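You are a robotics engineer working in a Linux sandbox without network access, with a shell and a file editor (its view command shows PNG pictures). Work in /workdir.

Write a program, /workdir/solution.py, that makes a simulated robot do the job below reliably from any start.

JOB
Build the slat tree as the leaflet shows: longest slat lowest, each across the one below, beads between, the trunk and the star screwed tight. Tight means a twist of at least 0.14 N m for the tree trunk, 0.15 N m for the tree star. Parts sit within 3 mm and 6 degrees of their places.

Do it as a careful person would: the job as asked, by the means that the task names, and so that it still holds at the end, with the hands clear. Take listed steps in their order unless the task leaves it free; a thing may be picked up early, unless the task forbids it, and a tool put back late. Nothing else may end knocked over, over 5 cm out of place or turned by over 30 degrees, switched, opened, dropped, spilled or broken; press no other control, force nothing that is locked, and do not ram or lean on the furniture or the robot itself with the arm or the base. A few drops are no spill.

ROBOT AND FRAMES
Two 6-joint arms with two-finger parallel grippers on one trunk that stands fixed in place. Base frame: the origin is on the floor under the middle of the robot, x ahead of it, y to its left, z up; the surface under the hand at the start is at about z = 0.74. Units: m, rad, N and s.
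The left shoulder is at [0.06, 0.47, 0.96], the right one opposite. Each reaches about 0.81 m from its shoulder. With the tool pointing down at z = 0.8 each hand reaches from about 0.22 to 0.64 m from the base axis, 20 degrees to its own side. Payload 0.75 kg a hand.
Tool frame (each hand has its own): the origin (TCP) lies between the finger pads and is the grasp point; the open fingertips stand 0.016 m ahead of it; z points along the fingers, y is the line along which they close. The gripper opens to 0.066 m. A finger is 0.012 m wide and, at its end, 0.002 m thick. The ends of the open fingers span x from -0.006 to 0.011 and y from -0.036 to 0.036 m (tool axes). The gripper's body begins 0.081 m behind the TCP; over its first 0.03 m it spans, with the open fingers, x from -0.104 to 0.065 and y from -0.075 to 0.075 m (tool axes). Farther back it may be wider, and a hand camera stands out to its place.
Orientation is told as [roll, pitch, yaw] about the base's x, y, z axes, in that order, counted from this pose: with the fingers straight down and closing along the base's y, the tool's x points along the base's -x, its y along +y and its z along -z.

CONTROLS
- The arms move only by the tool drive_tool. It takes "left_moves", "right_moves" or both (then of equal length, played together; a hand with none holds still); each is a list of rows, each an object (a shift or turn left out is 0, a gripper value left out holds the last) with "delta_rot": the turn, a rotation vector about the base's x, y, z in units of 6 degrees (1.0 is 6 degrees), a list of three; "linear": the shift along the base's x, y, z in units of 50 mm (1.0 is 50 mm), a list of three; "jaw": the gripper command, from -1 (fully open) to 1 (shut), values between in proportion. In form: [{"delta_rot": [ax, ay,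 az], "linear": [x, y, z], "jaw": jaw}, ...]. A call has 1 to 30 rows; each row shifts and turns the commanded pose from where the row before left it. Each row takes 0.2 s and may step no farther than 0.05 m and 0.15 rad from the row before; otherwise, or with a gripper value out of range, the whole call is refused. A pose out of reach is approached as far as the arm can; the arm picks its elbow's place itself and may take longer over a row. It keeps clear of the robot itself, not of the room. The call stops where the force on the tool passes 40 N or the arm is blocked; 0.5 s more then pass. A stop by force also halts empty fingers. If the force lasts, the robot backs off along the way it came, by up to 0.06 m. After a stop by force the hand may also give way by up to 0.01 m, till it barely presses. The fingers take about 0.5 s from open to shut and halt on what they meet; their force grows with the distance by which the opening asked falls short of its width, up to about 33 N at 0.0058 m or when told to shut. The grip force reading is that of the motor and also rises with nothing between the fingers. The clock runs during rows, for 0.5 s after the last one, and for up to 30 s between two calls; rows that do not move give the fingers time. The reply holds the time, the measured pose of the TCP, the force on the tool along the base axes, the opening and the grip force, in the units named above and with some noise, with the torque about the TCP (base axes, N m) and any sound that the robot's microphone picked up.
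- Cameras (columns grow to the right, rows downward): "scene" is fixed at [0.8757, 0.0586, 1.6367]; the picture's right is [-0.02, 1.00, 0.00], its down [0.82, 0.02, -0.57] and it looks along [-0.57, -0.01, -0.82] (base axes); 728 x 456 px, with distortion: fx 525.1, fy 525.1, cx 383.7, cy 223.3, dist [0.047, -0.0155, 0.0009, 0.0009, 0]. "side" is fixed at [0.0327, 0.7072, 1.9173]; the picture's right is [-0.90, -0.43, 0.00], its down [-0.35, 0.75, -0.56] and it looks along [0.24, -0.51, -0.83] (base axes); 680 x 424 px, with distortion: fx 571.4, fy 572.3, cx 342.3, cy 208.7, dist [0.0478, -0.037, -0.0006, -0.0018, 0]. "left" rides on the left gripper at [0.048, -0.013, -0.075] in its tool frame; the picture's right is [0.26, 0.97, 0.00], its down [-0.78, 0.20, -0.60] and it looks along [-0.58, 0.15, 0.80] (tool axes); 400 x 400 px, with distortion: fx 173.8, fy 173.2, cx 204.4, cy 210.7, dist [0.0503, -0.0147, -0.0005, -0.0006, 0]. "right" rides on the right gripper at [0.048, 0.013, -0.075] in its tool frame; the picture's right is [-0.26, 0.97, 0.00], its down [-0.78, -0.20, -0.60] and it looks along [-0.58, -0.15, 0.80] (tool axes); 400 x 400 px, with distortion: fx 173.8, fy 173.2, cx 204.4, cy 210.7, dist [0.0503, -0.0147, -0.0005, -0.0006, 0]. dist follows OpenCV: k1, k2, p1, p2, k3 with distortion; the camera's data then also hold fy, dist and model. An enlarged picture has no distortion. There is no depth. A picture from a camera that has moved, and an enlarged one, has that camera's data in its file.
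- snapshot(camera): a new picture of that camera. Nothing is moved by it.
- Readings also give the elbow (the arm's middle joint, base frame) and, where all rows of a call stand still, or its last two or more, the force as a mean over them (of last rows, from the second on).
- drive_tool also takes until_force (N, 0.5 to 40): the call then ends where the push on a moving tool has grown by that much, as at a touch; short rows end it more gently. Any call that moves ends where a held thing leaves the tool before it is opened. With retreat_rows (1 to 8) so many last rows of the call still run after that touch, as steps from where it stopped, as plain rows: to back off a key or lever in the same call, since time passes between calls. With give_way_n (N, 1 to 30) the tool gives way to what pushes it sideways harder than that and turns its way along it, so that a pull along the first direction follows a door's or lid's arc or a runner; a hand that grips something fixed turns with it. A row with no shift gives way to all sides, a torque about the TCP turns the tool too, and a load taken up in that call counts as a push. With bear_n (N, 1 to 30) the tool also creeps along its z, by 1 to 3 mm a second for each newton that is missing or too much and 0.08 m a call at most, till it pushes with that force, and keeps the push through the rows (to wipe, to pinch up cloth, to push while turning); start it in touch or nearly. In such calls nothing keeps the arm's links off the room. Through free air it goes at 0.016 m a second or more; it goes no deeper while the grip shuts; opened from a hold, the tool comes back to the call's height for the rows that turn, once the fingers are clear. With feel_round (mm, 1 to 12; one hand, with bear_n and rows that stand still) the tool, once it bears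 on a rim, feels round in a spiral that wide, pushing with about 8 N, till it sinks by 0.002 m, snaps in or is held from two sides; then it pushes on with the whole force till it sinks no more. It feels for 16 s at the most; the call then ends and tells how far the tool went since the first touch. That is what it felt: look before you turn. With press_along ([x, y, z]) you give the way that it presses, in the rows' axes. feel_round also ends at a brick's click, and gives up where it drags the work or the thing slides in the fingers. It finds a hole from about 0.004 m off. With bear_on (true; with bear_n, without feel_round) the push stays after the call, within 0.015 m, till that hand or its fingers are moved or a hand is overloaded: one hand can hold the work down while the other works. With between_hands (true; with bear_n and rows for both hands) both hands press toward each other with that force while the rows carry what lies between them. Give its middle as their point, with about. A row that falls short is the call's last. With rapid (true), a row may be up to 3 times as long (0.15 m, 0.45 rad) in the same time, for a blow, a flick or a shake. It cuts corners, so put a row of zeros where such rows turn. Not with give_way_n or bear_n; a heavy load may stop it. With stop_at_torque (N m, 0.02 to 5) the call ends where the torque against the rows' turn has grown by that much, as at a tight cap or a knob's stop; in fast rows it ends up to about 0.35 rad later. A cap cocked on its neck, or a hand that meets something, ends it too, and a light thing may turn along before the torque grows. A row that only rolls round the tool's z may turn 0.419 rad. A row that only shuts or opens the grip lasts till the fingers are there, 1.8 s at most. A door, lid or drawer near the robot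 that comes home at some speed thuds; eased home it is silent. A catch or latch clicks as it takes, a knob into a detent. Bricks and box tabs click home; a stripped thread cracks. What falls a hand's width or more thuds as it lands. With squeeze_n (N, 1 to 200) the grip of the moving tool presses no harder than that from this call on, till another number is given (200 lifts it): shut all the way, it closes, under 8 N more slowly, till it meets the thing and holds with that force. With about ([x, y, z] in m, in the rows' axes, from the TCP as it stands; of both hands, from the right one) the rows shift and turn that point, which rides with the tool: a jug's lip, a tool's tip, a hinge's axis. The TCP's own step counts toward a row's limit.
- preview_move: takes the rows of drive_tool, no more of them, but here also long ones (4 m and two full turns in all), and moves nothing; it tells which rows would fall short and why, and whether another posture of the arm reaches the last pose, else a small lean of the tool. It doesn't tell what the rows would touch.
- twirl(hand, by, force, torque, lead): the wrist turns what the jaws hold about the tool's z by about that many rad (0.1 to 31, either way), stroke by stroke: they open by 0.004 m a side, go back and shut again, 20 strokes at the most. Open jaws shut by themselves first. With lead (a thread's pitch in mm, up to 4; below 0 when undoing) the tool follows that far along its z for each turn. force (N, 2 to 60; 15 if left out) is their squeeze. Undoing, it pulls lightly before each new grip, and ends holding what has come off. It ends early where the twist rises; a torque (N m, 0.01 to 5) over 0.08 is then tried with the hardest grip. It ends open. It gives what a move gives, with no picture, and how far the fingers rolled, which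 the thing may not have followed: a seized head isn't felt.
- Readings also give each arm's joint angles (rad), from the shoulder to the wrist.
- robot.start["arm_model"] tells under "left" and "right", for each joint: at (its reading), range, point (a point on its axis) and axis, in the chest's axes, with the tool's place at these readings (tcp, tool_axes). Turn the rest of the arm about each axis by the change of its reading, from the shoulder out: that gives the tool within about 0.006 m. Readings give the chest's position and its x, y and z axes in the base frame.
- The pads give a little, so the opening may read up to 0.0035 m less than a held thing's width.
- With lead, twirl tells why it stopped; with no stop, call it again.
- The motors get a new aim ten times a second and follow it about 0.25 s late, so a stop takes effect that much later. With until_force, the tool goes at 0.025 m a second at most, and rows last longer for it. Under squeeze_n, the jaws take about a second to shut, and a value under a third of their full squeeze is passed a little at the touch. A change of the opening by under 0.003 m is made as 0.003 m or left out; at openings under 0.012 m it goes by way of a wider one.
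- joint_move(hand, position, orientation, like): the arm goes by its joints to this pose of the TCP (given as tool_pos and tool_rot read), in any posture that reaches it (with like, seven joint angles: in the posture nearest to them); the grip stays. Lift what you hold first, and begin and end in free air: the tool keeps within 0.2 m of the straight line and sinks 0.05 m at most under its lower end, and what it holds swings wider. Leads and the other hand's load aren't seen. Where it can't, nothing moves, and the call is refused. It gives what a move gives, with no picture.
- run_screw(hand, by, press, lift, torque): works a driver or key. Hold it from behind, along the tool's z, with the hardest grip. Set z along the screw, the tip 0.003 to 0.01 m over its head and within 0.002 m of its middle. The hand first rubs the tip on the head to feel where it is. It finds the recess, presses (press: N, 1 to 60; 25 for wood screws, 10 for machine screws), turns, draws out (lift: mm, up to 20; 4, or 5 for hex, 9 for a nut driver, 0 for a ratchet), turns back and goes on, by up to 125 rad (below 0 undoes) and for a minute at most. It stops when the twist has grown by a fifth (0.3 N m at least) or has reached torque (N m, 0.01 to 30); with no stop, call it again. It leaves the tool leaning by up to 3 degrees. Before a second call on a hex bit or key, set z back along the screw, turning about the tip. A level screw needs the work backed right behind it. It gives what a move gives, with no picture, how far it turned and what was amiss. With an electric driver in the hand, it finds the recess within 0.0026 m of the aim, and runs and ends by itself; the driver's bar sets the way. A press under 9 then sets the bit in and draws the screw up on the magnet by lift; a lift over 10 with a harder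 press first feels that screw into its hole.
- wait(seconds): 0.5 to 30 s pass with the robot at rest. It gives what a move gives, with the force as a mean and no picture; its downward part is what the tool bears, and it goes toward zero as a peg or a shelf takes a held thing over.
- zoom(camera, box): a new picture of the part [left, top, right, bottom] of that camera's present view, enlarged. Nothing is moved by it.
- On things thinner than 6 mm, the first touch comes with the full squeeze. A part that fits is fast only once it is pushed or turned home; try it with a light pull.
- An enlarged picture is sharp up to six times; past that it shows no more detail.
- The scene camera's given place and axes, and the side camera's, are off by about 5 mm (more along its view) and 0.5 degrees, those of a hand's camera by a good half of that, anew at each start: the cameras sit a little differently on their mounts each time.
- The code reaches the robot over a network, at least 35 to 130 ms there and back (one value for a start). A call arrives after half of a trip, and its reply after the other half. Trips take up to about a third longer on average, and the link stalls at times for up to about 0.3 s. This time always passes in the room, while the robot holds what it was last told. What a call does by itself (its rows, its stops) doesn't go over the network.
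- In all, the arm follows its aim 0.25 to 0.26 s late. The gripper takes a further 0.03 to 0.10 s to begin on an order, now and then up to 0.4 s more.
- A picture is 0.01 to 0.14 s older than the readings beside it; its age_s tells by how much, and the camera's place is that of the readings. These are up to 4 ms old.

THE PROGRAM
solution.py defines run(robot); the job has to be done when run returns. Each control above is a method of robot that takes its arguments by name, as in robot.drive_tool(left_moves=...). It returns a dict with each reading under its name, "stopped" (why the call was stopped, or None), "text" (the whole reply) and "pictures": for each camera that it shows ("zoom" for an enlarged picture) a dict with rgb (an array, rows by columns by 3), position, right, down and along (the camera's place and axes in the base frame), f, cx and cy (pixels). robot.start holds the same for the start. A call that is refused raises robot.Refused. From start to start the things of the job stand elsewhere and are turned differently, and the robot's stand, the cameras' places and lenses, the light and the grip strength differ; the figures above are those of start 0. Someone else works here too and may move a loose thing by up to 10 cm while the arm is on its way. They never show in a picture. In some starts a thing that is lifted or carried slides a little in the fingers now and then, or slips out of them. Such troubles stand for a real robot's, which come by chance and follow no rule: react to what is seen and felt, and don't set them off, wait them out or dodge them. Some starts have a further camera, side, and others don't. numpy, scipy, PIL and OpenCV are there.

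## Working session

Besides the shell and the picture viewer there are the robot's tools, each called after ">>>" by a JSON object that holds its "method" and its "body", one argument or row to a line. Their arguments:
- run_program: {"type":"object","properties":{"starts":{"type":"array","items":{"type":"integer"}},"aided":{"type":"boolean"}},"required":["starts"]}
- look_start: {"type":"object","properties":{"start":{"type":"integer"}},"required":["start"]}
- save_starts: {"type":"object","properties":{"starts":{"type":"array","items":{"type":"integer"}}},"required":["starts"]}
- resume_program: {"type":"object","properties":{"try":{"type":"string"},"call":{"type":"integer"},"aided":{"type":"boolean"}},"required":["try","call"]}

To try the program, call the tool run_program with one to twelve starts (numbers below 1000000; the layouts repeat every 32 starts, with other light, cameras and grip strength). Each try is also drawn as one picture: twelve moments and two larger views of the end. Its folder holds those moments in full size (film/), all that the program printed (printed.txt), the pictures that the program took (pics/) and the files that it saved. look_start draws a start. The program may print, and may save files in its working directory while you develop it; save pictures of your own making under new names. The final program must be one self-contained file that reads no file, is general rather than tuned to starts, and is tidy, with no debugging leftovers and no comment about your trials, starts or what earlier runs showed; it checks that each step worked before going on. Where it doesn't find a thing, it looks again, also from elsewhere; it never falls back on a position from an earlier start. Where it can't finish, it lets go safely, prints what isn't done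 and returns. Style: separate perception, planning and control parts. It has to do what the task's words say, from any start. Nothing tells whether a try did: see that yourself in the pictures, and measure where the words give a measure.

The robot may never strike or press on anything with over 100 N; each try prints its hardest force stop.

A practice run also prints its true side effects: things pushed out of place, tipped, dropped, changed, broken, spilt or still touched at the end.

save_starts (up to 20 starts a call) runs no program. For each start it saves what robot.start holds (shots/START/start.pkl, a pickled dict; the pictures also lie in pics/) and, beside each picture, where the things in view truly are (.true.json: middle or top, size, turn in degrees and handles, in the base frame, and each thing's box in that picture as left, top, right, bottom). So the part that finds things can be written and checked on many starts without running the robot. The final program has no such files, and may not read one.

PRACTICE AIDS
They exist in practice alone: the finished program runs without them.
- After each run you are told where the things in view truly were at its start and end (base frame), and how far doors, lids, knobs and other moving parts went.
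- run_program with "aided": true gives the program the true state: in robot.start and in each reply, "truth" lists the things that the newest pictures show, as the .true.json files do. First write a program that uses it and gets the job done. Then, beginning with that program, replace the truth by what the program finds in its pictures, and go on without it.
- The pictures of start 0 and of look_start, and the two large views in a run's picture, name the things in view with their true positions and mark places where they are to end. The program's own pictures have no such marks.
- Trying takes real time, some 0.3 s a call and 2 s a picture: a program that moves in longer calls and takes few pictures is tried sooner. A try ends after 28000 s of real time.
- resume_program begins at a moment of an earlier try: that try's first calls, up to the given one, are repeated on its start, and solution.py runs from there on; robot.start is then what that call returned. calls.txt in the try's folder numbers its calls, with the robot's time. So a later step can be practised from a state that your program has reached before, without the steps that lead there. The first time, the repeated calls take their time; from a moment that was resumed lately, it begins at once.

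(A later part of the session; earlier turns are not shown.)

```bash
cd /workdir; cat src/42_plan* src/50_control*
```

```text
# ======================================================================================
# Planning, 2: grasps, stances and places
# ======================================================================================

HOVER = 35 * MM
PRESS_GAP = 14 * MM
PAD = 10 * MM       # the middle of the pinch, ahead of the TCP
ANY_YAW = np.arange(24) * 15 * DEG
LEANS = np.array([0, 15, -15, 25, -25, 35, -35, 43, 50]) * DEG
# The hand's opening, the part's width in it, and the heights of the fingertips and of the part's top.
HOLDS = {'slat': (42 * MM, SLAT_WIDTH, 2 * MM, SLAT_HEIGHT),
         'bead': (38 * MM, 2 * BEAD_RADIUS, 2 * MM, BEAD_HEIGHT),
         'base': (30 * MM, 7.7 * MM, BASE_HEIGHT + 2 * MM, STUD_TOP),
         'trunk': (30 * MM, 2 * ROD_RADIUS, TRUNK_HEIGHT - 46 * MM, TRUNK_HEIGHT),
         'star': (42 * MM, STAR_THICKNESS, 29 * MM, STAR_HEIGHT)}
# Out at the end of the reach a flat part may be taken askew (turn, roll): the fingers set it straight.
SKEWS = {'slat': [(s * a, t * b) for a, b in ((0, 7), (0, 11), (0, 15), (10, 0), (10, 7), (14, 11)) for s in (-1, 1) for t in (-1, 1)],
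         'star': [(s * a, t * b) for a, b in ((14, 0), (28, 0), (28, 6), (36, 8)) for s in (-1, 1) for t in (-1, 1)]}


class Grasp:
    """A hand's pose at an upright part, and the part's pose in the hand once that is shut."""

    def __init__(self, hand, thing, yaw, lean, offset=0.0, skew=0.0, roll=0.0):
        self.hand, self.thing, self.style = hand, thing, (hand.name, lean, offset)
        self.opening, self.width, tips, top = HOLDS[thing.kind]
        self.hover = top - tips + HOVER
        if roll and thing.kind == 'slat':       # the upper fingertip must still reach down the slat's side
            self.opening, tips = self.width + 10 * MM + 40 * MM * abs(skew), 0.7 * MM
        pinch = np.array([offset, 0, tips + (FINGERTIP - PAD) * np.cos(lean) + 7 * MM * abs(np.sin(lean))])
        back = frame((0, 0, -PAD))
        self.grip = inverse(frame(pinch, tool_axes(0, lean)) @ back)
        self.local = frame(turn_z(yaw) @ pinch + UP * self.opening / 2 * abs(np.sin(roll)),
                           turn_z(skew) @ turn_x(roll) @ tool_axes(yaw, lean)) @ back
        self.cost = 0.5 * abs(lean) + 12 * abs(offset) + 3 * abs(skew) + 6 * abs(roll)

    def pose(self, rise=0.0):
        return shifted(self.thing.pose() @ self.local, rise * UP)

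    def approach(self):
        return [self.pose(rise) for rise in np.linspace(self.hover, 0, 2 + int(self.hover / (25 * MM)))]


class Target:
    """Where a load has to come down: on a point, with one of some headings, and how deep from there."""

    def __init__(self, point, yaws=ANY_YAW, depth=0.0, spared=(), upright=False, screwed=False):
        self.point, self.yaws, self.depth, self.spared = point, yaws, depth, spared
        self.upright, self.screwed = upright, screwed      # to be held from above; to be turned clockwise then

    def pose(self, yaw, rise=0.0):
        return frame(self.point() + rise * UP, turn_z(yaw))


def press_pose(base, yaw, lean):
    """Both fingertips on the base's top, near the rim."""
    axes = tool_axes(yaw, lean)
    return frame(base.above(BASE_HEIGHT) - 38 * MM * level(yaw) - axes @ (8 * MM, 0, FINGERTIP), axes)


def press_approach(base, yaw, lean):
    pose = press_pose(base, yaw, lean)
    return [shifted(pose, MM * (up * UP - back * level(yaw))) for up, back in ((35, 55), (14, 10), (7, 2), (2, 0))]


def collar_pose(base, yaw, lean, back=0.0):
    return frame(base.above(BASE_HEIGHT + 20 * MM), tool_axes(yaw, lean)) @ frame((0, 0, -back))


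class Planner:
    def __init__(self, scene):
        self.scene, self.hands = scene, scene.world.hands
        self.work_spot = None

    def lowering(self, hand, thing, grip, target, start=None):
        """The cost, the heading and the depth of the best way down to a target with a load."""
        if target.upright and slant(grip) > 8 * DEG:
            return np.inf, None, None
        space = Space(self.scene, Body(hand, HOLDS[thing.kind][1], thing, grip), target.spared)
        rises = np.r_[HOVER, HOVER / 2, -np.linspace(0, target.depth, int(np.ceil(target.depth / (10 * MM))) + 1)]
        options, best = [], (np.inf, None, None)
        for yaw in target.yaws:
            q = hand.joints_for(target.pose(yaw, HOVER) @ inverse(grip))
            if start is not None and target.screwed and slant(grip) < 8 * DEG:
                options.append((strain(q), abs(q[5] + 2.4), yaw))
            else:
                options.append((strain(q), 0 if start is None else 0.4 * np.abs(q - start)[3:].max(), yaw))
        for least, detour, yaw in sorted(options, key=lambda option: option[0] + option[1]):
            if least + detour >= best[0]:
                break
            costs = space.costs([target.pose(yaw, rise) @ inverse(grip) for rise in rises])
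            if len(costs) >= min(len(rises), 6):
                depth = -rises[len(costs) - 1]
                cost = max(costs[:3]) + detour + 15 * max(0.0, target.depth - depth - 45 * MM)
                best = min(best, (cost, yaw, depth), key=lambda option: option[0])
        return best

    def grasps(self, thing, hands):
        flat = thing.kind in SKEWS
        offsets = [d for d in np.array([0, 20, -20, 38, -38]) * MM if abs(d) <= max(0, thing.length / 2 - 35 * MM)]
        skews = np.array([(0, 0)] + sorted(set(SKEWS.get(thing.kind, [])))) * DEG
        return [Grasp(hand, thing, yaw, lean, offset, *skew) for hand in hands for lean in LEANS
                for yaw in ((0, np.pi) if flat else ANY_YAW) for offset in offsets for skew in skews]

    def best_grasp(self, options, use=lambda grasp: 0.0, spared=(), rivals=None):
        """The cheapest of some grasps, counting the cost of what is to be done with it; or None."""
        ranked = sorted(((grasp.cost + strain(grasp.hand.joints_for(grasp.pose())), grasp) for grasp in options),
                        key=lambda option: option[0])
        best, best_cost, uses, spaces = None, np.inf, {}, {}
        for least, grasp in ranked:
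            if least >= best_cost:
                break
            if least + uses.get(grasp.style, 0) >= best_cost:
                continue
            key = grasp.hand, grasp.opening
            if key not in spaces:
                spaces[key] = Space(self.scene, Body(*key), (grasp.thing, *spared), rivals)
            cost = grasp.cost + spaces[key].cost(grasp.approach())
            if cost < best_cost:
                if grasp.style not in uses:
                    uses[grasp.style] = use(grasp)
                if cost + uses[grasp.style] < best_cost:
                    best, best_cost = grasp, cost + uses[grasp.style]
        return best

    def grasp_for(self, thing, target, hands):
        """A grasp that serves the target, else any by which the part can be fetched nearer."""
        options = self.grasps(thing, self.hands)
        direct = target and self.best_grasp([grasp for grasp in options if grasp.hand in hands],
                                            lambda grasp: self.lowering(grasp.hand, thing, grasp.grip, target)[0])
        return direct or self.best_grasp(options)

    def squaring(self, slat, angle, tree):
        """A grasp of a threaded slat that turns it about the trunk by an angle as the fingers shut."""
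        options = [Grasp(hand, slat, yaw, lean, offset) for hand in self.hands for yaw in (0, np.pi) for lean in LEANS
                   for offset in np.array([0, 15, -15, 28, -28, 42, -42, 56, -56]) * MM if abs(offset) < slat.length / 2 - 16 * MM]
        for grasp in options:
            grasp.local = frame(axes=turn_z(angle)) @ grasp.local
            grasp.hover = max(grasp.hover, TRUNK_HEIGHT - slat.local[2, 3] + 20 * MM)
        return self.best_grasp(options, spared=[thing for thing in tree if thing.place()[2] < slat.place()[2]])

    def free_places(self, thing):
        """Poses on the table, amid the kit's other parts and clear of them, of the work and of strange things."""
        marks, own = self.scene.marks(), balls_of(thing.kind, thing.length)
        low, high = np.maximum(marks.min(0), (0.27, -1)), marks.max(0)
        others = np.vstack([other.balls() for other in self.scene.world.things if other is not thing]
                           + [np.r_[self.work_spot, TABLE_Z, 0.085], self.scene.clutter])
        for x in np.arange(low[0], high[0], 0.02):
            for y in np.arange(low[1], high[1], 0.02):
                for yaw in ANY_YAW[::2]:
                    balls = carry_balls(resting((x, y), yaw), own)
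                    places = balls[:, :2]
                    if (cdist(places, others[:, :2]) - balls[:, 3:] - others[:, 3]).min() < 18 * MM:
                        continue
                    if (places >= low).all() and (places <= high).all() and (places[:, 0] < far_side(marks, places[:, 1])).all():
                        yield resting((x, y), yaw)

    def resting_place(self, hand, thing, target, hands):
        """A target on the table for a hand's load, from where a grasp serves the true target; or None."""
        seconds = [Grasp(other, thing, 0, lean) for other in hands for lean in LEANS] if target else []
        seconds = [(grasp.cost + self.lowering(grasp.hand, thing, grasp.grip, target)[0], grasp) for grasp in seconds]
        seconds = sorted((option for option in seconds if option[0] < np.inf), key=lambda option: option[0])[:3]
        options = []
        for pose in self.free_places(thing):
            cost = strain(hand.joints_for(pose @ inverse(thing.local))) + 2 * norm(pose[:2, 3] - thing.place()[:2])
            cost += 10 * max(0.0, 0.16 - norm(pose[:2, 3] - self.work_spot))
            if cost < np.inf and not target:
                options.append((cost, pose, None, None))
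            for use, grasp in seconds if cost < np.inf else []:
                for yaw in (0, np.pi) if thing.kind in SKEWS else ANY_YAW[::3]:
                    again = pose @ frame(axes=turn_z(yaw)) @ grasp.local
                    options.append((cost + use + strain(grasp.hand.joints_for(again)), pose, grasp, again))
        for cost, pose, grasp, again in sorted(options, key=lambda option: option[0])[:300]:
            place = Target(pose[:3, 3].copy, [heading(pose)])
            if cost < np.inf and self.lowering(hand, thing, thing.local, place)[0] < np.inf and (
                    grasp is None or Space(self.scene, Body(grasp.hand, grasp.opening), [thing]).cost(
                        [shifted(again, grasp.hover * UP), again]) < 1.5):
                return place
        return None

    def choose_work_spot(self, base):
        """Where both hands reach the tree's top, on the table and with room around it."""
        left, right = self.hands
        others = [(thing, thing.balls()) for thing in self.scene.world.things if thing is not base]
        front = max(0.32, self.scene.marks()[:, 0].min() + 0.018)

        def cost(spot):
            point = np.r_[spot, TABLE_Z]
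            total = 200 * max(0, right.distance(point) - 0.515) + 8 * max(0, left.distance(point) - 0.57)
            total += 20 * max(0, 0.47 - right.distance(point)) + 6 * max(0, 0.34 - spot[0])
            for thing, balls in others:
                room = (np.linalg.norm(balls[:, :2] - spot, axis=1) - balls[:, 3]).min() - BASE_RADIUS
                if thing.kind in ('bead', 'slat'):
                    total += 0.6 * (room < 12 * MM) + 5 * np.clip(50 * MM - room, 0, 40 * MM)
                else:
                    total += 30 * max(0, (30 if thing.kind == 'holder' else 75) * MM - room)
            return total + 0.3 * (norm(spot - base.place()[:2]) > 1 * MM)

        spots = [np.array([x, y]) for x in front + np.arange(0, 0.09, 0.01) for y in np.arange(-0.14, 0.05, 0.01)]
        self.work_spot = min(spots + [base.place()[:2]], key=cost)

    def tree_balls(self):
        """The room that the tree will take."""
        foot = np.r_[self.work_spot, TABLE_Z]
        return np.vstack([carry_balls(frame(foot), balls_of('base', 0)), np.c_[foot + rings([(0.07, 0.075)], 14), np.full(14, 0.022)],
                          [np.r_[foot + z * UP, radius] for z, radius in ((0.11, 0.06), (0.15, 0.045), (0.19, 0.03))]])

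    def in_the_way(self):
        """The beads and slats that lie where the base is to stand, or that the tree would bar from the hands."""
        def barred(thing):
            balls = thing.balls()
            room = (np.linalg.norm(balls[:, :2] - self.work_spot, axis=1) - balls[:, 3]).min() - BASE_RADIUS
            return room < 10 * MM or (room < 0.12 and not self.best_grasp(self.grasps(thing, self.hands), rivals=self.tree_balls()))

        return [thing for thing in self.scene.world.things if thing.kind in ('bead', 'slat') and thing.parent is None and barred(thing)]

    def presses(self, hand, base):
        """Costs, headings and leans with which a hand can hold the base down, the best first."""
        space, azimuth = Space(self.scene, Body(hand, PRESS_GAP), [base]), hand.azimuth(base.place())
        options = [(space.cost(press_approach(base, azimuth + turned, lean)) + 4 * lean + abs(turned), azimuth + turned, lean)
                   for turned in np.arange(-48, 49, 4) * DEG for lean in (56 * DEG, 61 * DEG)]
        return sorted(option for option in options if option[0] < np.inf)

    def first_heading(self, hand, base, slat, tip):
        """A heading of the lowest slat that lets a hand thread both ways and later reach the base between them."""
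        grips = [inverse(Grasp(hand, slat, yaw, lean).local) for lean in LEANS for yaw in (0, np.pi)]

        def threading(yaw):
            return min([4] + [strain(hand.joints_for(frame(tip + HOVER * UP, turn_z(yaw)) @ inverse(grip))) for grip in grips])

        options = [(cost + 8 * abs(off) + threading(yaw + off + 45 * DEG) + threading(yaw + off - 45 * DEG), yaw + off)
                   for cost, yaw, _ in self.presses(hand, base) for off in (-3 * DEG, 0, 3 * DEG)]
        return min(options, default=(0, hand.azimuth(tip)))[1] + 45 * DEG

    def collar_stroke(self, hand, base, trunk, rivals):
        """Heading, lean and sweep of a clockwise stroke on the trunk's collar, or None."""
        space = Space(self.scene, Body(hand, 42 * MM), [base, trunk], rivals)
        best = np.inf, None
        for lean in np.array([56, 52, -48]) * DEG:
            for sweep in np.array([36, 24]) * DEG:
                for yaw in hand.azimuth(base.place()) + np.arange(-40, 100, 8) * DEG + (lean < 0) * np.pi:
                    poses = [collar_pose(base, yaw, lean, back) for back in (0.07, 0.035, 0)]
                    poses += [collar_pose(base, yaw - share * sweep, lean) for share in (0.33, 0.67, 1)]
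                    poses += [collar_pose(base, yaw - sweep, lean, back) for back in (0.035, 0.07)]
                    cost = space.cost(poses) - 2 * sweep + 0.5 * (lean < 0)
                    if cost < best[0]:
                        best = cost, (yaw, lean, sweep)
        return best[1]

    def parking(self, hand):
        place = np.array([0.22, 0.27 * hand.side, 1.03])
        return frame(place, tool_axes(hand.azimuth(place), 0))

    def standby(self, hand, point, rivals):
        """A pose that faces the point and keeps well clear of the other arm's balls."""
        space = Space(self.scene, Body(hand, FULL_GAP), rivals=rivals, travelling=True)
        for distance in (0.24, 0.29, 0.35):
            for turned in np.array([25, 45, 5]) * DEG:
                yaw = hand.azimuth(point) - hand.side * turned
                pose = frame(np.r_[point[:2], 0.96] - distance * level(yaw), tool_axes(yaw, 12 * DEG))
                q = hand.joints_for(pose)
                if strain(q) < np.inf and space.gaps(q).min() > 30 * MM:
                    return pose
        return self.parking(hand)

    def viewpoints(self, hand):
        """Poses that show the table from many sides and so tell the arm's errors apart."""
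        return [frame((x, y * hand.side, z), tool_axes(-yaw * hand.side * DEG, 0)) for x, y, z, yaw in (
            (0.33, 0.25, 1.0, -50), (0.36, 0.3, 0.93, 0), (0.35, 0.13, 0.98, 50), (0.3, 0.1, 0.9, 115))]


# ======================================================================================
# Control, 1: one arm
# ======================================================================================


class Setback(Exception):
    """Something didn't go as planned. The job looks again and repeats the step."""


def line(start, end, step):
    """Poses on the straight way between two, without the first, at most a step apart."""
    shift, rotation = end[:3, 3] - start[:3, 3], turn_vector(end[:3, :3] @ start[:3, :3].T)
    count = int(max(1, np.ceil(norm(shift) / step), np.ceil(norm(rotation) / (4 * step))))
    return [frame(start[:3, 3] + k / count * shift, turn(k / count * rotation) @ start[:3, :3]) for k in range(1, count + 1)]


def row(start, end):
    return {'linear': ((end[:3, 3] - start[:3, 3]) / (50 * MM)).tolist(),
            'delta_rot': (turn_vector(end[:3, :3] @ start[:3, :3].T) / (6 * DEG)).tolist()}


STILL = {'linear': [0.0, 0.0, 0.0]}


class Hand(HandModel):
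    """Moves one arm. A joint that turns back is first led across the dead band of its friction."""

    SAG = np.array([0, -15, -10, 0, 4, 0]) / 1000
    DRAG = np.array([2.2, 12, 9, 3.5, 5, 2]) / 1000

    def __init__(self, robot, world, name):
        super().__init__(world, name, robot.start)
        self.robot, self.sense = robot, np.zeros(6)
        self.aim = POINTING_DOWN        # the commanded axes
        self.lag = np.zeros(3)          # how far the command lies beyond what the tool presses on
        self.way_out, self.opening = [], FULL_GAP
        self.twist = 0.0

    def drive(self, rows, **options):
        """Plays rows, and tells whether they ended at a twist that was asked for."""
        for first in range(0, len(rows), 30):
            part = rows[first:first + 30]
            reply = self.robot.drive_tool(**{self.name + '_moves': part}, **options)
            for hand in self.world.hands:
                hand.take_reply(reply)
            self.twist = float(reply[self.name + '_ft_torque'][2])
            for step in part:
                self.aim = turn(6 * DEG * np.array(step.get('delta_rot', (0, 0, 0)))) @ self.aim
            if reply['stopped']:
                self.sense, self.aim, self.lag = np.zeros(6), self.reading[:3, :3], np.zeros(3)
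            load = self.load()
            if load and self.gap < 0.4 * HOLDS[load.kind][1]:
                self.world.forget(load)
                raise Setback(f'the {load.kind} slipped out of the {self.name} hand')
            if reply['stopped'] and 'stop_at_torque' in options:
                return True
            if reply['stopped']:
                raise Setback(f'the {self.name} hand was stopped: {reply["stopped"]}')
        return False

    def command(self, q=None):
        """The pose that has to be commanded for the joints to rest at some readings, or where they are."""
        return self.chain.pose((self.arm.read if q is None else q) + self.SAG + self.DRAG * self.sense)

    def follow(self, path):
        """Takes the joints through a list of readings."""
        rows, last, command = [], self.arm.read, self.command()
        for q in path:
            self.sense, last = np.clip(self.sense + (q - last) / 0.0005, -1, 1), q
            for pose in line(command, self.command(q), 0.036):
                rows.append(row(command, pose))
                command = pose
        self.drive(rows + [STILL] * 2)

    def slide(self, *poses, step=10 * MM):
        ends = (self.pose(),) + poses
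        self.follow([self.joints_for(pose) for a, b in zip(ends, poses) for pose in line(a, b, step)])

    def swing(self, stops):
        path = []
        for a, b in zip([self.arm.read] + stops, stops):
            count = int(np.ceil(np.abs((b - a) / [0.08, 0.08, 0.08, 0.12, 0.12, 0.12]).max())) + 2
            path += [a + (b - a) * (1 - np.cos(k / count * np.pi)) / 2 for k in range(1, count + 1)]
        self.follow(path)

    def nudge(self, shift, step=2.5 * MM):
        """A short straight shift. Only the waist is led, since the other joints keep their sense."""
        across = level(self.arm.read[0] + np.pi / 2)
        sideways, lead = shift @ across, np.zeros(3)
        if abs(sideways) < 0.3 * MM:
            shift = shift - sideways * across
        else:
            lead = (np.sign(sideways) - self.sense[0]) * self.DRAG[0] * self.distance(self.tool.place()) * across
            self.sense[0] = np.sign(sideways)
        count, before = int(np.ceil(norm(shift) / step + 1e-6)), self.arm.read
        self.drive([row(np.eye(4), frame(shift / count + (k == 0) * lead)) for k in range(count)] + [STILL] * 2)
        moved = self.arm.read - before
        self.sense[1:] = np.where(np.abs(moved) > 0.004, np.sign(moved), self.sense)[1:]

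    def miss(self, pose, point):
        """How far a point that rides with the tool is from where a pose of the tool would have it."""
        return carry(pose, point) - carry(self.pose(), point)

    def sink(self, pose, point=(0, 0, PAD)):
        """Nudges down to a pose, again where friction holds the arm short of its height."""
        for _ in range(3):
            self.nudge(self.miss(pose, point))
            if self.miss(pose, point)[2] > -1.5 * MM:
                break

    def press(self, shift):
        """Moves the command on against what the tool may touch; the soft joints make that a push."""
        before = self.tool.place()
        self.lag = self.lag + shift
        self.nudge(shift)
        self.lag = self.lag - (self.tool.place() - before)

    def ease(self):
        lag, self.lag = self.lag, np.zeros(3)
        if norm(lag) > 2 * MM:
            self.nudge(-lag, 5 * MM)

    def grip(self, gap):
        self.drive([{'jaw': float(np.clip(1 - 2 * gap / FULL_GAP, -1, 1))}])

    def holds(self, width):
        """Shuts the fingers and tells whether they met something of that width."""
        self.grip(0)
        return max(width - 5 * MM, 0.4 * width) < self.gap < width + 2.5 * MM

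    def roll(self, angle, step=0.4, **options):
        """Turns the last joint alone; positive is clockwise as the hand sees it."""
        if norm(turn_vector(self.aim @ self.reading[:3, :3].T)) > 5 * DEG:
            self.aim = self.command()[:3, :3]
        count, before = int(np.ceil(abs(angle) / step)), self.arm.read[5]
        stopped = self.drive([{'delta_rot': (self.aim[:, 2] * angle / count / (6 * DEG)).tolist()}] * count + [STILL], **options)
        self.way_out = [pose @ frame(axes=turn_z(self.arm.read[5] - before)) for pose in self.way_out]
        return stopped

    def leave(self):
        """Lets go of all but a load, and backs out into free air by the way noted on coming in."""
        self.ease()
        if self.way_out:
            if not self.load() and self.gap < self.opening - 3 * MM:
                self.grip(self.opening)
            way, self.way_out = self.way_out, []
            self.slide(*way)
```

```bash
cd /workdir; cat src/54_skills*
```

```text
# ======================================================================================
# Control, 2: skills, each guided and checked by the cameras
# ======================================================================================

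IN_HAND = np.r_[np.array([1.2, 0.5, 1.0]) * MM, np.array([0.7, 2.0, 0.7]) * DEG]
SLID = np.r_[np.array([3, 0.3, 3]) * MM, np.array([0.5, 8.0, 0.5]) * DEG]
NUDGED = spread(5, 5)
ON_PIN = spread(0.3, 3, 1.5, 0.7)
TIGHT = 0.25        # N m as read, which leaves room for the wrist's friction


class Skills:
    def __init__(self, scene, planner):
        self.scene, self.world, self.planner = scene, scene.world, planner

    def travel(self, hand, pose):
        hand.leave()
        goal = hand.joints_for(pose)
        if np.abs(goal - hand.arm.read).max() > 0.03:
            stops = Router(self.scene, hand, goal, TRAVEL_ROOM).route() or Router(self.scene, hand, goal, 7 * MM).route()
            if stops is None:
                raise Setback(f'the {hand.name} hand has no free way')
            hand.swing(stops)

    def make_way(self, body, poses, point):
        """Sends the idle hand out of the way of a body's poses, to where it sees the point."""
        hand, other = body.hand, body.hand.other()
        if not other.way_out and not other.load():
            hand.leave()
            rivals = np.vstack([body.balls(q) for q in [hand.arm.read] + [hand.joints_for(pose) for pose in poses]])
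            self.travel(other, self.planner.standby(other, point, rivals))

    def sight(self, hand, thing, point, radius=30 * MM):
        """Makes sure by the hand's own camera that a thing, or the whole that it is part of, is there."""
        while isinstance(thing.parent, Thing):
            thing = thing.parent
        slacks = {thing: SLID if thing.parent else NUDGED}
        seen = self.scene.measure(self.scene.snapshot(hand.name), slacks)
        if radius or not seen & set(self.world.family(thing)):
            seen |= self.scene.measure(self.scene.close_up(hand.name, point(), radius or 50 * MM), slacks)
        if not seen & set(self.world.family(thing)):
            thing.credit = 0
            raise Setback(f'the {thing.kind} is not where it was')

    def approach(self, grasp):
        """Brings the open fingers round a thing."""
        hand, thing = grasp.hand, grasp.thing
        hand.leave()
        hand.grip(grasp.opening)
        self.travel(hand, grasp.pose(grasp.hover))
        self.sight(hand, thing, lambda: carry(grasp.pose(), (0, 0, PAD)), 30 * MM * (thing.kind in ('base', 'trunk')))
        hand.way_out, hand.opening = [grasp.pose(grasp.hover)], grasp.opening
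        hand.slide(grasp.pose(max(grasp.hover - 15 * MM, 20 * MM)), grasp.pose(20 * MM), step=6 * MM)
        self.sight(hand, thing, lambda: carry(grasp.pose(), (0, 0, PAD)), 0)
        for rise in (10 * MM, 4 * MM, 0):
            hand.sink(grasp.pose(rise))

    def pick(self, grasp):
        hand, thing = grasp.hand, grasp.thing
        self.approach(grasp)
        if not hand.holds(grasp.width):
            raise Setback(f'the fingers missed the {thing.kind}')
        error = hand.miss(grasp.pose(), (0, 0, PAD)) @ hand.pose()[:3, :3] * (1, 0, 1)
        self.world.reset(thing, shifted(grasp.grip, error), hand.tool, IN_HAND)
        lifts = [shifted(hand.pose(), rise * MM * UP) for rise in (45, 30, 18)]
        space = Space(self.scene, Body.of(hand))
        hand.way_out = [next((pose for pose in lifts if space.gaps(hand.joints_for(pose)).min() > 12 * MM),
                             lifts[-1 if thing.kind == 'slat' else 0])]
        hand.leave()
        self.sight(hand, thing, thing.place, max(25 * MM, thing.length / 4, HOLDS[thing.kind][3] / 2))

    def carry_over(self, hand, target, aside=np.zeros(3)):
        """Brings a load over a target. Gives the tool's pose for each height, and the depth to be had."""
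        load = hand.load()
        _, yaw, depth = self.planner.lowering(hand, load, load.local, target, hand.arm.read)
        if yaw is None:
            raise Setback(f'the {load.kind} cannot be brought down as it is held')

        def goal(rise):
            return target.pose(yaw, rise) @ inverse(load.local)

        pose = shifted(goal(HOVER), goal(0)[:3, :3] @ aside * (1, 1, 0))
        if Space(self.scene, Body.of(hand)).cost([goal(HOVER), pose]) == np.inf:
            pose = goal(HOVER)
        self.make_way(Body.of(hand), [pose, goal(0), goal(-depth)], target.point())
        self.travel(hand, pose)
        self.world.loosen(load, SLID / 6)
        hand.way_out, hand.opening = [goal(HOVER)], HOLDS[load.kind][0]
        return goal, depth

    def set_down(self, hand, target):
        load = hand.load()
        goal, _ = self.carry_over(hand, target)
        self.scene.measure(self.scene.snapshot(hand.name), {load: SLID})
        hand.slide(goal(18 * MM), step=6 * MM)
        for rise in (8 * MM, 2 * MM):
            hand.sink(goal(rise), load.local[:3, 3])
        hand.press(-(load.place()[2] - TABLE_Z + 3 * MM) * UP)
        self.world.reset(load, resting(load.place(), heading(load.pose())), None, spread(2, 3, 0.1, 0.05))
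        hand.grip(hand.opening)
        hand.way_out = [shifted(hand.pose(), (HOLDS[load.kind][3] - HOLDS[load.kind][2] + HOVER) * UP)]
        hand.leave()
        self.sight(hand, load, load.place, 0)

    def line_up(self, hand, goal, target, base):
        """Comes down to just over a pin while all cameras compare it with the load's hole."""
        load = hand.load()
        slacks, hole = {load: SLID, base: NUDGED}, lambda: load.local[:3, 3]
        hand.slide(goal(HOVER), goal(20 * MM), step=6 * MM)
        for rise, cameras in ((13, [hand.other().name, hand.name, 'scene']), (8, [hand.other().name]), (4, [])):
            hand.sink(goal(rise * MM), hole())
            for name in cameras:
                self.scene.watch(name, target.point() + rise * MM * UP, 30 * MM, slacks)
        for rise in (3 * MM, 2 * MM):
            if norm(hand.miss(goal(0), hole())[:2]) > 0.7 * MM:
                hand.nudge(hand.miss(goal(rise), hole()))
        return norm(hand.miss(goal(0), hole())[:2]) < 1.3 * MM

    def thread(self, hand, target, base, entry):
        """Lowers a load's hole over a pin, by the entry at least, and on as far as the hand has room."""
        load = hand.load()
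        goal, depth = self.carry_over(hand, target, np.array([-15, 22 * hand.side, 0]) * MM)
        self.world.loosen(base, spread(0.5))
        self.sight(hand, base, lambda: (target.point() + load.place()) / 2, 45 * MM)

        def sunk():
            return target.point()[2] - load.place()[2]

        for _ in range(4):
            if self.line_up(hand, goal, target, base):
                hand.press(-(4 * MM - sunk()) * UP)
                while sunk() < entry + 2 * MM and hand.lag[2] > -11 * MM:
                    hand.press(-3 * MM * UP)
                self.world.loosen(load, SLID / 3)
                self.world.loosen(base, spread(0.5))
                for name in (hand.other().name, hand.name):
                    self.scene.watch(name, target.point(), 30 * MM, {load: SLID, base: NUDGED})
                if sunk() > entry:
                    break
            hand.ease()
        else:
            raise Setback(f'the {load.kind} does not go over its pin')
        while target.screwed and hand.lag[2] > -8 * MM and sunk() < 14 * MM:
            hand.press(-3 * MM * UP)
        while sunk() < depth - 3 * MM:
            before = sunk()
            hand.press(hand.miss(goal(-min(depth - 1 * MM, before + 20 * MM)), load.local[:3, 3]))
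            if sunk() < before + 3 * MM:
                break

    def hold_down(self, hand, base, yaw, lean):
        """Presses the base on the table so that it cannot turn."""
        self.make_way(Body(hand, PRESS_GAP), press_approach(base, yaw, lean), base.place())
        hand.leave()
        hand.grip(PRESS_GAP)
        self.travel(hand, press_approach(base, yaw, lean)[0])
        self.sight(hand, base, lambda: base.above(STUD_TOP))
        poses = press_approach(base, yaw, lean)
        hand.way_out, hand.opening = poses[1::-1], 0
        hand.slide(poses[1])
        for pose in poses[2:]:
            hand.sink(pose)
        for _ in range(3):
            hand.press(-8 * MM * UP - 2.4 * MM * level(yaw))
        self.world.loosen(base, spread(1))
        self.world.loosen(hand.tool, spread(1, 0.3, 1, 0.3))
        self.sight(hand, base, lambda: base.above(STUD_TOP))
        if hand.lag[2] > -12 * MM:
            raise Setback('the fingertips missed the base')

    def stroke(self, hand, part, end):
        """Turns a gripped part clockwise up to a reading of the wrist, and tells whether it came tight."""
        before = hand.arm.read[5]
        stopped = end > before + 0.2 and hand.roll(end - before, 0.25, stop_at_torque=0.15)
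        if stopped or hand.twist > 0.12:
            while hand.twist < TIGHT and hand.arm.read[5] < 2.85:
                hand.roll(0.05)
        part.local = part.local @ frame(axes=turn_z(before - hand.arm.read[5]))
        return hand.twist >= TIGHT

    def regrip(self, grasp, base, period):
        """Opens, winds the wrist back and shuts on the same part again."""
        hand, part = grasp.hand, grasp.thing
        hand.grip(grasp.opening)
        hand.roll(-period)
        self.world.loosen(base, spread(1))
        self.world.loosen(part, spread(0.1, 3, 0.8, 0.3))
        self.scene.watch(hand.other().name, part.above(20 * MM), 35 * MM, {base: NUDGED})
        self.sight(hand, base, part.place, 0)
        miss = part.above(carry(grasp.local, (0, 0, PAD))[2]) - carry(hand.pose(), (0, 0, PAD))
        if norm(miss[:2]) > 1 * MM or abs(miss[2]) > 3 * MM:
            hand.nudge(miss)
        if not hand.holds(grasp.width):
            raise Setback(f'the fingers missed the {part.kind}')

    def wrench(self, hand, base, yaw, lean, sweep):
        """One stroke on the trunk's collar, taken from the side. Gives the greatest twist."""
        hand.leave()
        hand.grip(42 * MM)
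        self.travel(hand, collar_pose(base, yaw, lean, 0.07))
        self.sight(hand, base, lambda: base.above(BASE_HEIGHT + 20 * MM), 40 * MM)
        hand.way_out, hand.opening = [collar_pose(base, yaw, lean, 0.07)], 44 * MM
        hand.slide(collar_pose(base, yaw, lean, 0.022))
        hand.slide(collar_pose(base, yaw, lean), step=5 * MM)
        if not hand.holds(2 * COLLAR_RADIUS):
            raise Setback("the fingers missed the trunk's collar")
        twists = []
        for k in range(1, int(round(sweep / (6 * DEG))) + 1):
            hand.drive([{'delta_rot': [0, 0, -0.25]}] * 4 + [STILL] * 2)
            hand.way_out = [collar_pose(base, yaw - k * 6 * DEG, lean, 0.07)]
            twists.append(hand.twist)
        hand.leave()
        self.world.loosen(base, spread(2))
        return float(np.mean(twists[-3:]))
```

```bash
cd /workdir; cat src/60_job*
```

```text
# ======================================================================================
# The job
# ======================================================================================

LAYERS = [layer for length in SLAT_LENGTHS for layer in (('slat', length), ('bead', 0))][:-1]
SQUARE = 2.5 * DEG


class Job:
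    def __init__(self, robot):
        self.robot, self.world = robot, Filter()
        self.hands = self.world.hands = [Hand(robot, self.world, name) for name in ('left', 'right')]
        self.left, self.right = self.hands
        self.scene = Scene(robot, self.world)
        self.planner = Planner(self.scene)
        self.skills = Skills(self.scene, self.planner)
        self.base = self.trunk = self.star = self.stance = None
        self.stack = []

    def run(self):
        steps = [('look round', self.survey), ('set the base within reach', self.place_base),
                 ('put the trunk on the base', self.set_trunk), ('screw the trunk tight', self.screw_trunk)]
        steps += [(f'thread part {k + 1} of the stack', lambda k=k: self.add_layer(k)) for k in range(len(LAYERS))]
        steps += [('put the star on', self.set_star), ('screw the star tight', self.screw_star),
                  ('check the tree', self.check_tree)]
        for k, (name, step) in enumerate(steps):
            if not self.persist(name, step):
                print('Not done:', '; '.join(name for name, _ in steps[k:]))
                break
        else:
            print('The tree is built.')
        self.persist('clear the hands', self.clear_hands)

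    def persist(self, name, step):
        for attempt in range(6):
            try:
                if attempt:
                    self.look_again()
                step()
                return True
            except (Setback, self.robot.Refused) as setback:
                print(f'To {name}: {setback}')
        return False

    # Looking

    def park(self):
        for hand in self.hands:
            hand.leave()
        for hand in sorted(self.hands, key=lambda hand: bool(hand.load())):
            if not hand.load():
                self.skills.travel(hand, self.planner.parking(hand))

    def look_from_afar(self):
        views = {name: self.scene.snapshot(name) for name in self.scene.fixed}
        for view in views.values():
            self.scene.take_stock(view)
        for point in ((0.38, -0.17), (0.38, 0.17), (0.55, -0.1), (0.55, 0.2)):
            view = self.scene.close_up('scene', np.r_[point, TABLE_Z], 0.19)
            if view:
                self.scene.take_stock(view)
        self.scene.note_clutter(views['scene'])

    def look_from(self, hand, pose):
        q = hand.joints_for(pose)
        if strain(q) < np.inf and Space(self.scene, Body.of(hand), travelling=True).gaps(q).min() > 10 * MM:
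            self.skills.travel(hand, pose)
            self.scene.take_stock(self.scene.snapshot(hand.name))

    def survey(self):
        for name in self.scene.fixed:
            self.scene.take_stock(self.scene.view(name, self.robot.start['pictures'][name]))
        self.park()
        self.look_from_afar()
        for hand in self.hands:
            hand.grip(FULL_GAP)
            for pose in self.planner.viewpoints(hand):
                self.look_from(hand, pose)
            self.park()

    def look_again(self):
        self.park()
        self.look_from_afar()

    def find(self, kind, length=0):
        """The part of a kind that a hand holds, else the one that lies nearest to the work."""
        def candidates():
            held = [hand.load() for hand in self.hands if hand.load() and hand.load().kind == kind]
            loose = [thing for thing in self.scene.loose(kind, length) if thing.credit > 0]
            spot = self.planner.work_spot
            return held or sorted(loose, key=lambda thing: (
                len(thing.witnesses) < 2, norm(thing.place()[:2] - spot) if kind == 'bead' else 0))

        if not candidates():
            self.look_again()
        for hand in self.hands:
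            for pose in self.planner.viewpoints(hand):
                if not candidates() and not hand.load():
                    self.look_from(hand, pose)
        if not candidates():
            raise Setback(f'no {kind} is to be seen')
        return candidates()[0]

    # Fetching

    def fetch(self, thing, target, hands):
        """Ends with the thing in a hand that can bring it to the target, if need be by way of the table."""
        for _ in range(3):
            if thing.parent is None:
                grasp = self.planner.grasp_for(thing, target, hands)
                if grasp is None:
                    raise Setback(f'the {thing.kind} is out of reach')
                self.skills.make_way(Body(grasp.hand, grasp.opening), grasp.approach(), np.r_[self.planner.work_spot, TABLE_Z])
                self.skills.pick(grasp)
            hand = next(hand for hand in self.hands if hand.load() is thing)
            if not target or (hand in hands and self.planner.lowering(hand, thing, thing.local, target)[0] < np.inf):
                return hand
            self.put_aside(hand, target, hands)
        raise Setback(f'no grasp of the {thing.kind} serves')

    def put_aside(self, hand, target=None, hands=()):
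        place = self.planner.resting_place(hand, hand.load(), target, hands)
        if place is None:
            raise Setback(f'there is no place to lay the {hand.load().kind} down')
        self.skills.set_down(hand, place)

    def hold_base(self, hand, stance=None):
        """Has a hand press on the base, in a given stance or in the best one."""
        if hand.way_out and stance in (None, self.stance):
            return
        hand.leave()
        stances = [stance] if stance else [(hand, *option[1:]) for option in self.planner.presses(hand, self.base)]
        if not stances:
            raise Setback('there is no room to hold the base')
        self.stance = stances[0]
        self.skills.hold_down(hand, self.base, *self.stance[1:])

    def tip(self):
        return self.trunk.above(TRUNK_HEIGHT)

    # The leaflet's steps

    def place_base(self):
        for hand in self.hands:
            if hand.load() and hand.load().kind != 'base':
                self.put_aside(hand)
        base = self.find('base')
        if base.parent is None:
            self.planner.choose_work_spot(base)
        spot = np.r_[self.planner.work_spot, TABLE_Z]
        if base.parent is None:
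            for thing in self.planner.in_the_way():
                self.put_aside(self.fetch(thing, None, self.hands))
        if base.parent or norm(base.place() - spot) > 3 * MM:
            target = Target(spot.copy)
            self.skills.set_down(self.fetch(base, target, self.hands), target)
        self.base = base

    def collar_plan(self):
        """A stance in which one hand holds the base, and the other hand's stroke on the collar."""
        stances = [(hand, *option[1:]) for hand in self.hands for option in self.planner.presses(hand, self.base)[:16:2]]
        for hand, yaw, lean in [self.stance] + stances:
            rivals = Body(hand, PRESS_GAP).balls(hand.joints_for(press_pose(self.base, yaw, lean)))
            stroke = self.planner.collar_stroke(hand.other(), self.base, self.trunk, rivals)
            if stroke:
                return (hand, yaw, lean), stroke
        raise Setback("there is no room to reach the trunk's collar")

    def set_on(self, part, pin, height):
        """Lets a threaded part down on its pin. Held from above, it gets a first turn and stays in the fingers."""
        target = Target(lambda: pin.above(height), spared=self.world.family(self.base), upright=part.kind == 'star', screwed=True)
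        hand = self.fetch(part, target, [self.right])
        if pin is self.base:
            self.hold_base(self.left)
        self.skills.thread(hand, target, self.base, 2.5 * MM)
        self.hold_base(self.left)
        from_above = slant(part.local) < 8 * DEG
        self.world.reset(part, frame((0, 0, part.place()[2] - pin.place()[2]), turn_z(heading(part.pose()) - heading(pin.pose()))),
                         pin, ON_PIN)
        hand.way_out = [shifted(hand.pose(), 55 * MM * UP)]
        if from_above:
            self.skills.stroke(hand, part, 2.5)
        else:
            hand.leave()
        return part

    def take_hold(self, grasp, period):
        """Has the fingers shut on a part that is to be turned, with the wrist wound back."""
        self.hold_base(self.left)
        if grasp.hand.way_out:
            grasp.hand.opening = grasp.opening
            self.skills.regrip(grasp, self.base, period)
        else:
            self.skills.approach(grasp)
            if not grasp.hand.holds(grasp.width):
                raise Setback(f'the fingers missed the {grasp.thing.kind}')

    def set_trunk(self):
        self.trunk = self.set_on(self.find('trunk'), self.base, STUD_TOP)

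    def screw_trunk(self):
        trunk, hand = self.trunk, self.right
        grasp = Grasp(hand, trunk, hand.azimuth(trunk.place()) + 2.5 - heading(trunk.pose()), 0)
        for _ in range(10):
            if trunk.local[2, 3] < BASE_HEIGHT + 1 * MM:
                break
            self.take_hold(grasp, 5.1)
            grasp.opening = 18 * MM
            if self.skills.stroke(hand, trunk, 2.55):
                break
        hand.leave()
        stance, stroke = self.collar_plan()
        holder = stance[0]
        holder.other().leave()
        self.hold_base(holder, stance)
        if not any(self.skills.wrench(holder.other(), self.base, *stroke) > 0.18 for _ in range(4)):
            raise Setback('the trunk is not tight yet')
        holder.leave()

    def slat_yaw(self, k):
        return heading(self.stack[0].pose()) + k // 2 * np.pi / 2

    def add_layer(self, k):
        kind, length = LAYERS[k]
        if len(self.stack) == k:
            seat = self.stack[-1].local[2, 3] + HOLDS[self.stack[-1].kind][3] if self.stack else COLLAR_HEIGHT
            part = self.find(kind, length)
            if k == 0:
                yaws = self.planner.first_heading(self.left, self.base, part, self.tip()) + ANY_YAW[::6]
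            else:
                yaws = self.slat_yaw(k) + ANY_YAW[::12] if kind == 'slat' else ANY_YAW
            target = Target(self.tip, yaws, TRUNK_HEIGHT - seat, self.world.family(self.base))
            hand = self.fetch(part, target, self.hands)
            self.skills.thread(hand, target, self.base, 5 * MM)
            self.world.reset(part, frame((0, 0, seat), turn_z(heading(part.pose()) - heading(self.trunk.pose()))), self.trunk, ON_PIN)
            hand.leave()
            self.world.loosen(self.base, spread(0.7))
            slacks = {part: spread(0, 15, 2), self.base: NUDGED}
            seen = self.scene.measure(self.scene.snapshot(hand.name), slacks)
            seen |= self.scene.watch(hand.other().name, part.place(), max(0.6 * length, 40 * MM), slacks)
            if part not in seen:
                self.world.forget(part)
                raise Setback(f'the {kind} is not in its place')
            self.stack.append(part)
        if kind == 'slat' and k:
            self.square(k)

    def square(self, k):
        """Sets a slat across the one below by shutting the fingers on it."""
        slat = self.stack[k]
        for _ in range(5):
            error = wrap(self.slat_yaw(k) - heading(slat.pose()), np.pi)
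            if abs(error) < SQUARE:
                return
            grasp = self.planner.squaring(slat, np.clip(error, -10 * DEG, 10 * DEG), self.world.family(self.base))
            if grasp is None:
                break
            self.skills.make_way(Body(grasp.hand, grasp.opening), grasp.approach(), self.tip())
            self.skills.approach(grasp)
            if grasp.hand.holds(grasp.width):
                slat.local = slat.local @ frame(axes=turn_z(wrap(heading(grasp.hand.pose()) - heading(slat.pose()), np.pi)))
            grasp.hand.leave()
            self.world.loosen(slat, spread(0.3, 3))
            self.sight_tree(grasp.hand)
        raise Setback('a slat is not square to the one below')

    def sight_tree(self, hand):
        self.world.loosen(self.base, spread(0.7))
        self.skills.sight(hand, self.base, lambda: self.trunk.above(0.1), 0.11)

    def set_star(self):
        self.star = self.set_on(self.find('star'), self.trunk, TRUNK_HEIGHT)

    def screw_star(self):
        star, hand = self.star, self.right
        grasp = min((Grasp(hand, star, yaw, 0) for yaw in (0, np.pi)), key=lambda grasp: abs(hand.joints_for(grasp.pose())[5] + 1.2))
        grasp.opening, grasp.hover = FULL_GAP, 52 * MM
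        for _ in range(24):
            self.take_hold(grasp, np.pi)
            if self.skills.stroke(hand, star, 2.4):
                self.park()
                return
        raise Setback('the star does not come tight')

    def check_tree(self):
        self.world.loosen(self.base, spread(1))
        for slat in self.stack[::2]:
            self.world.loosen(slat, spread(0.2, 5))
        for name in self.scene.fixed:
            self.scene.watch(name, self.trunk.above(0.1), 0.13, {self.base: NUDGED})
        for k in range(2, len(LAYERS), 2):
            self.square(k)

    def clear_hands(self):
        for hand in self.hands:
            hand.leave()
            if hand.load():
                self.put_aside(hand)
        self.park()


def run(robot):
    Job(robot).run()
```

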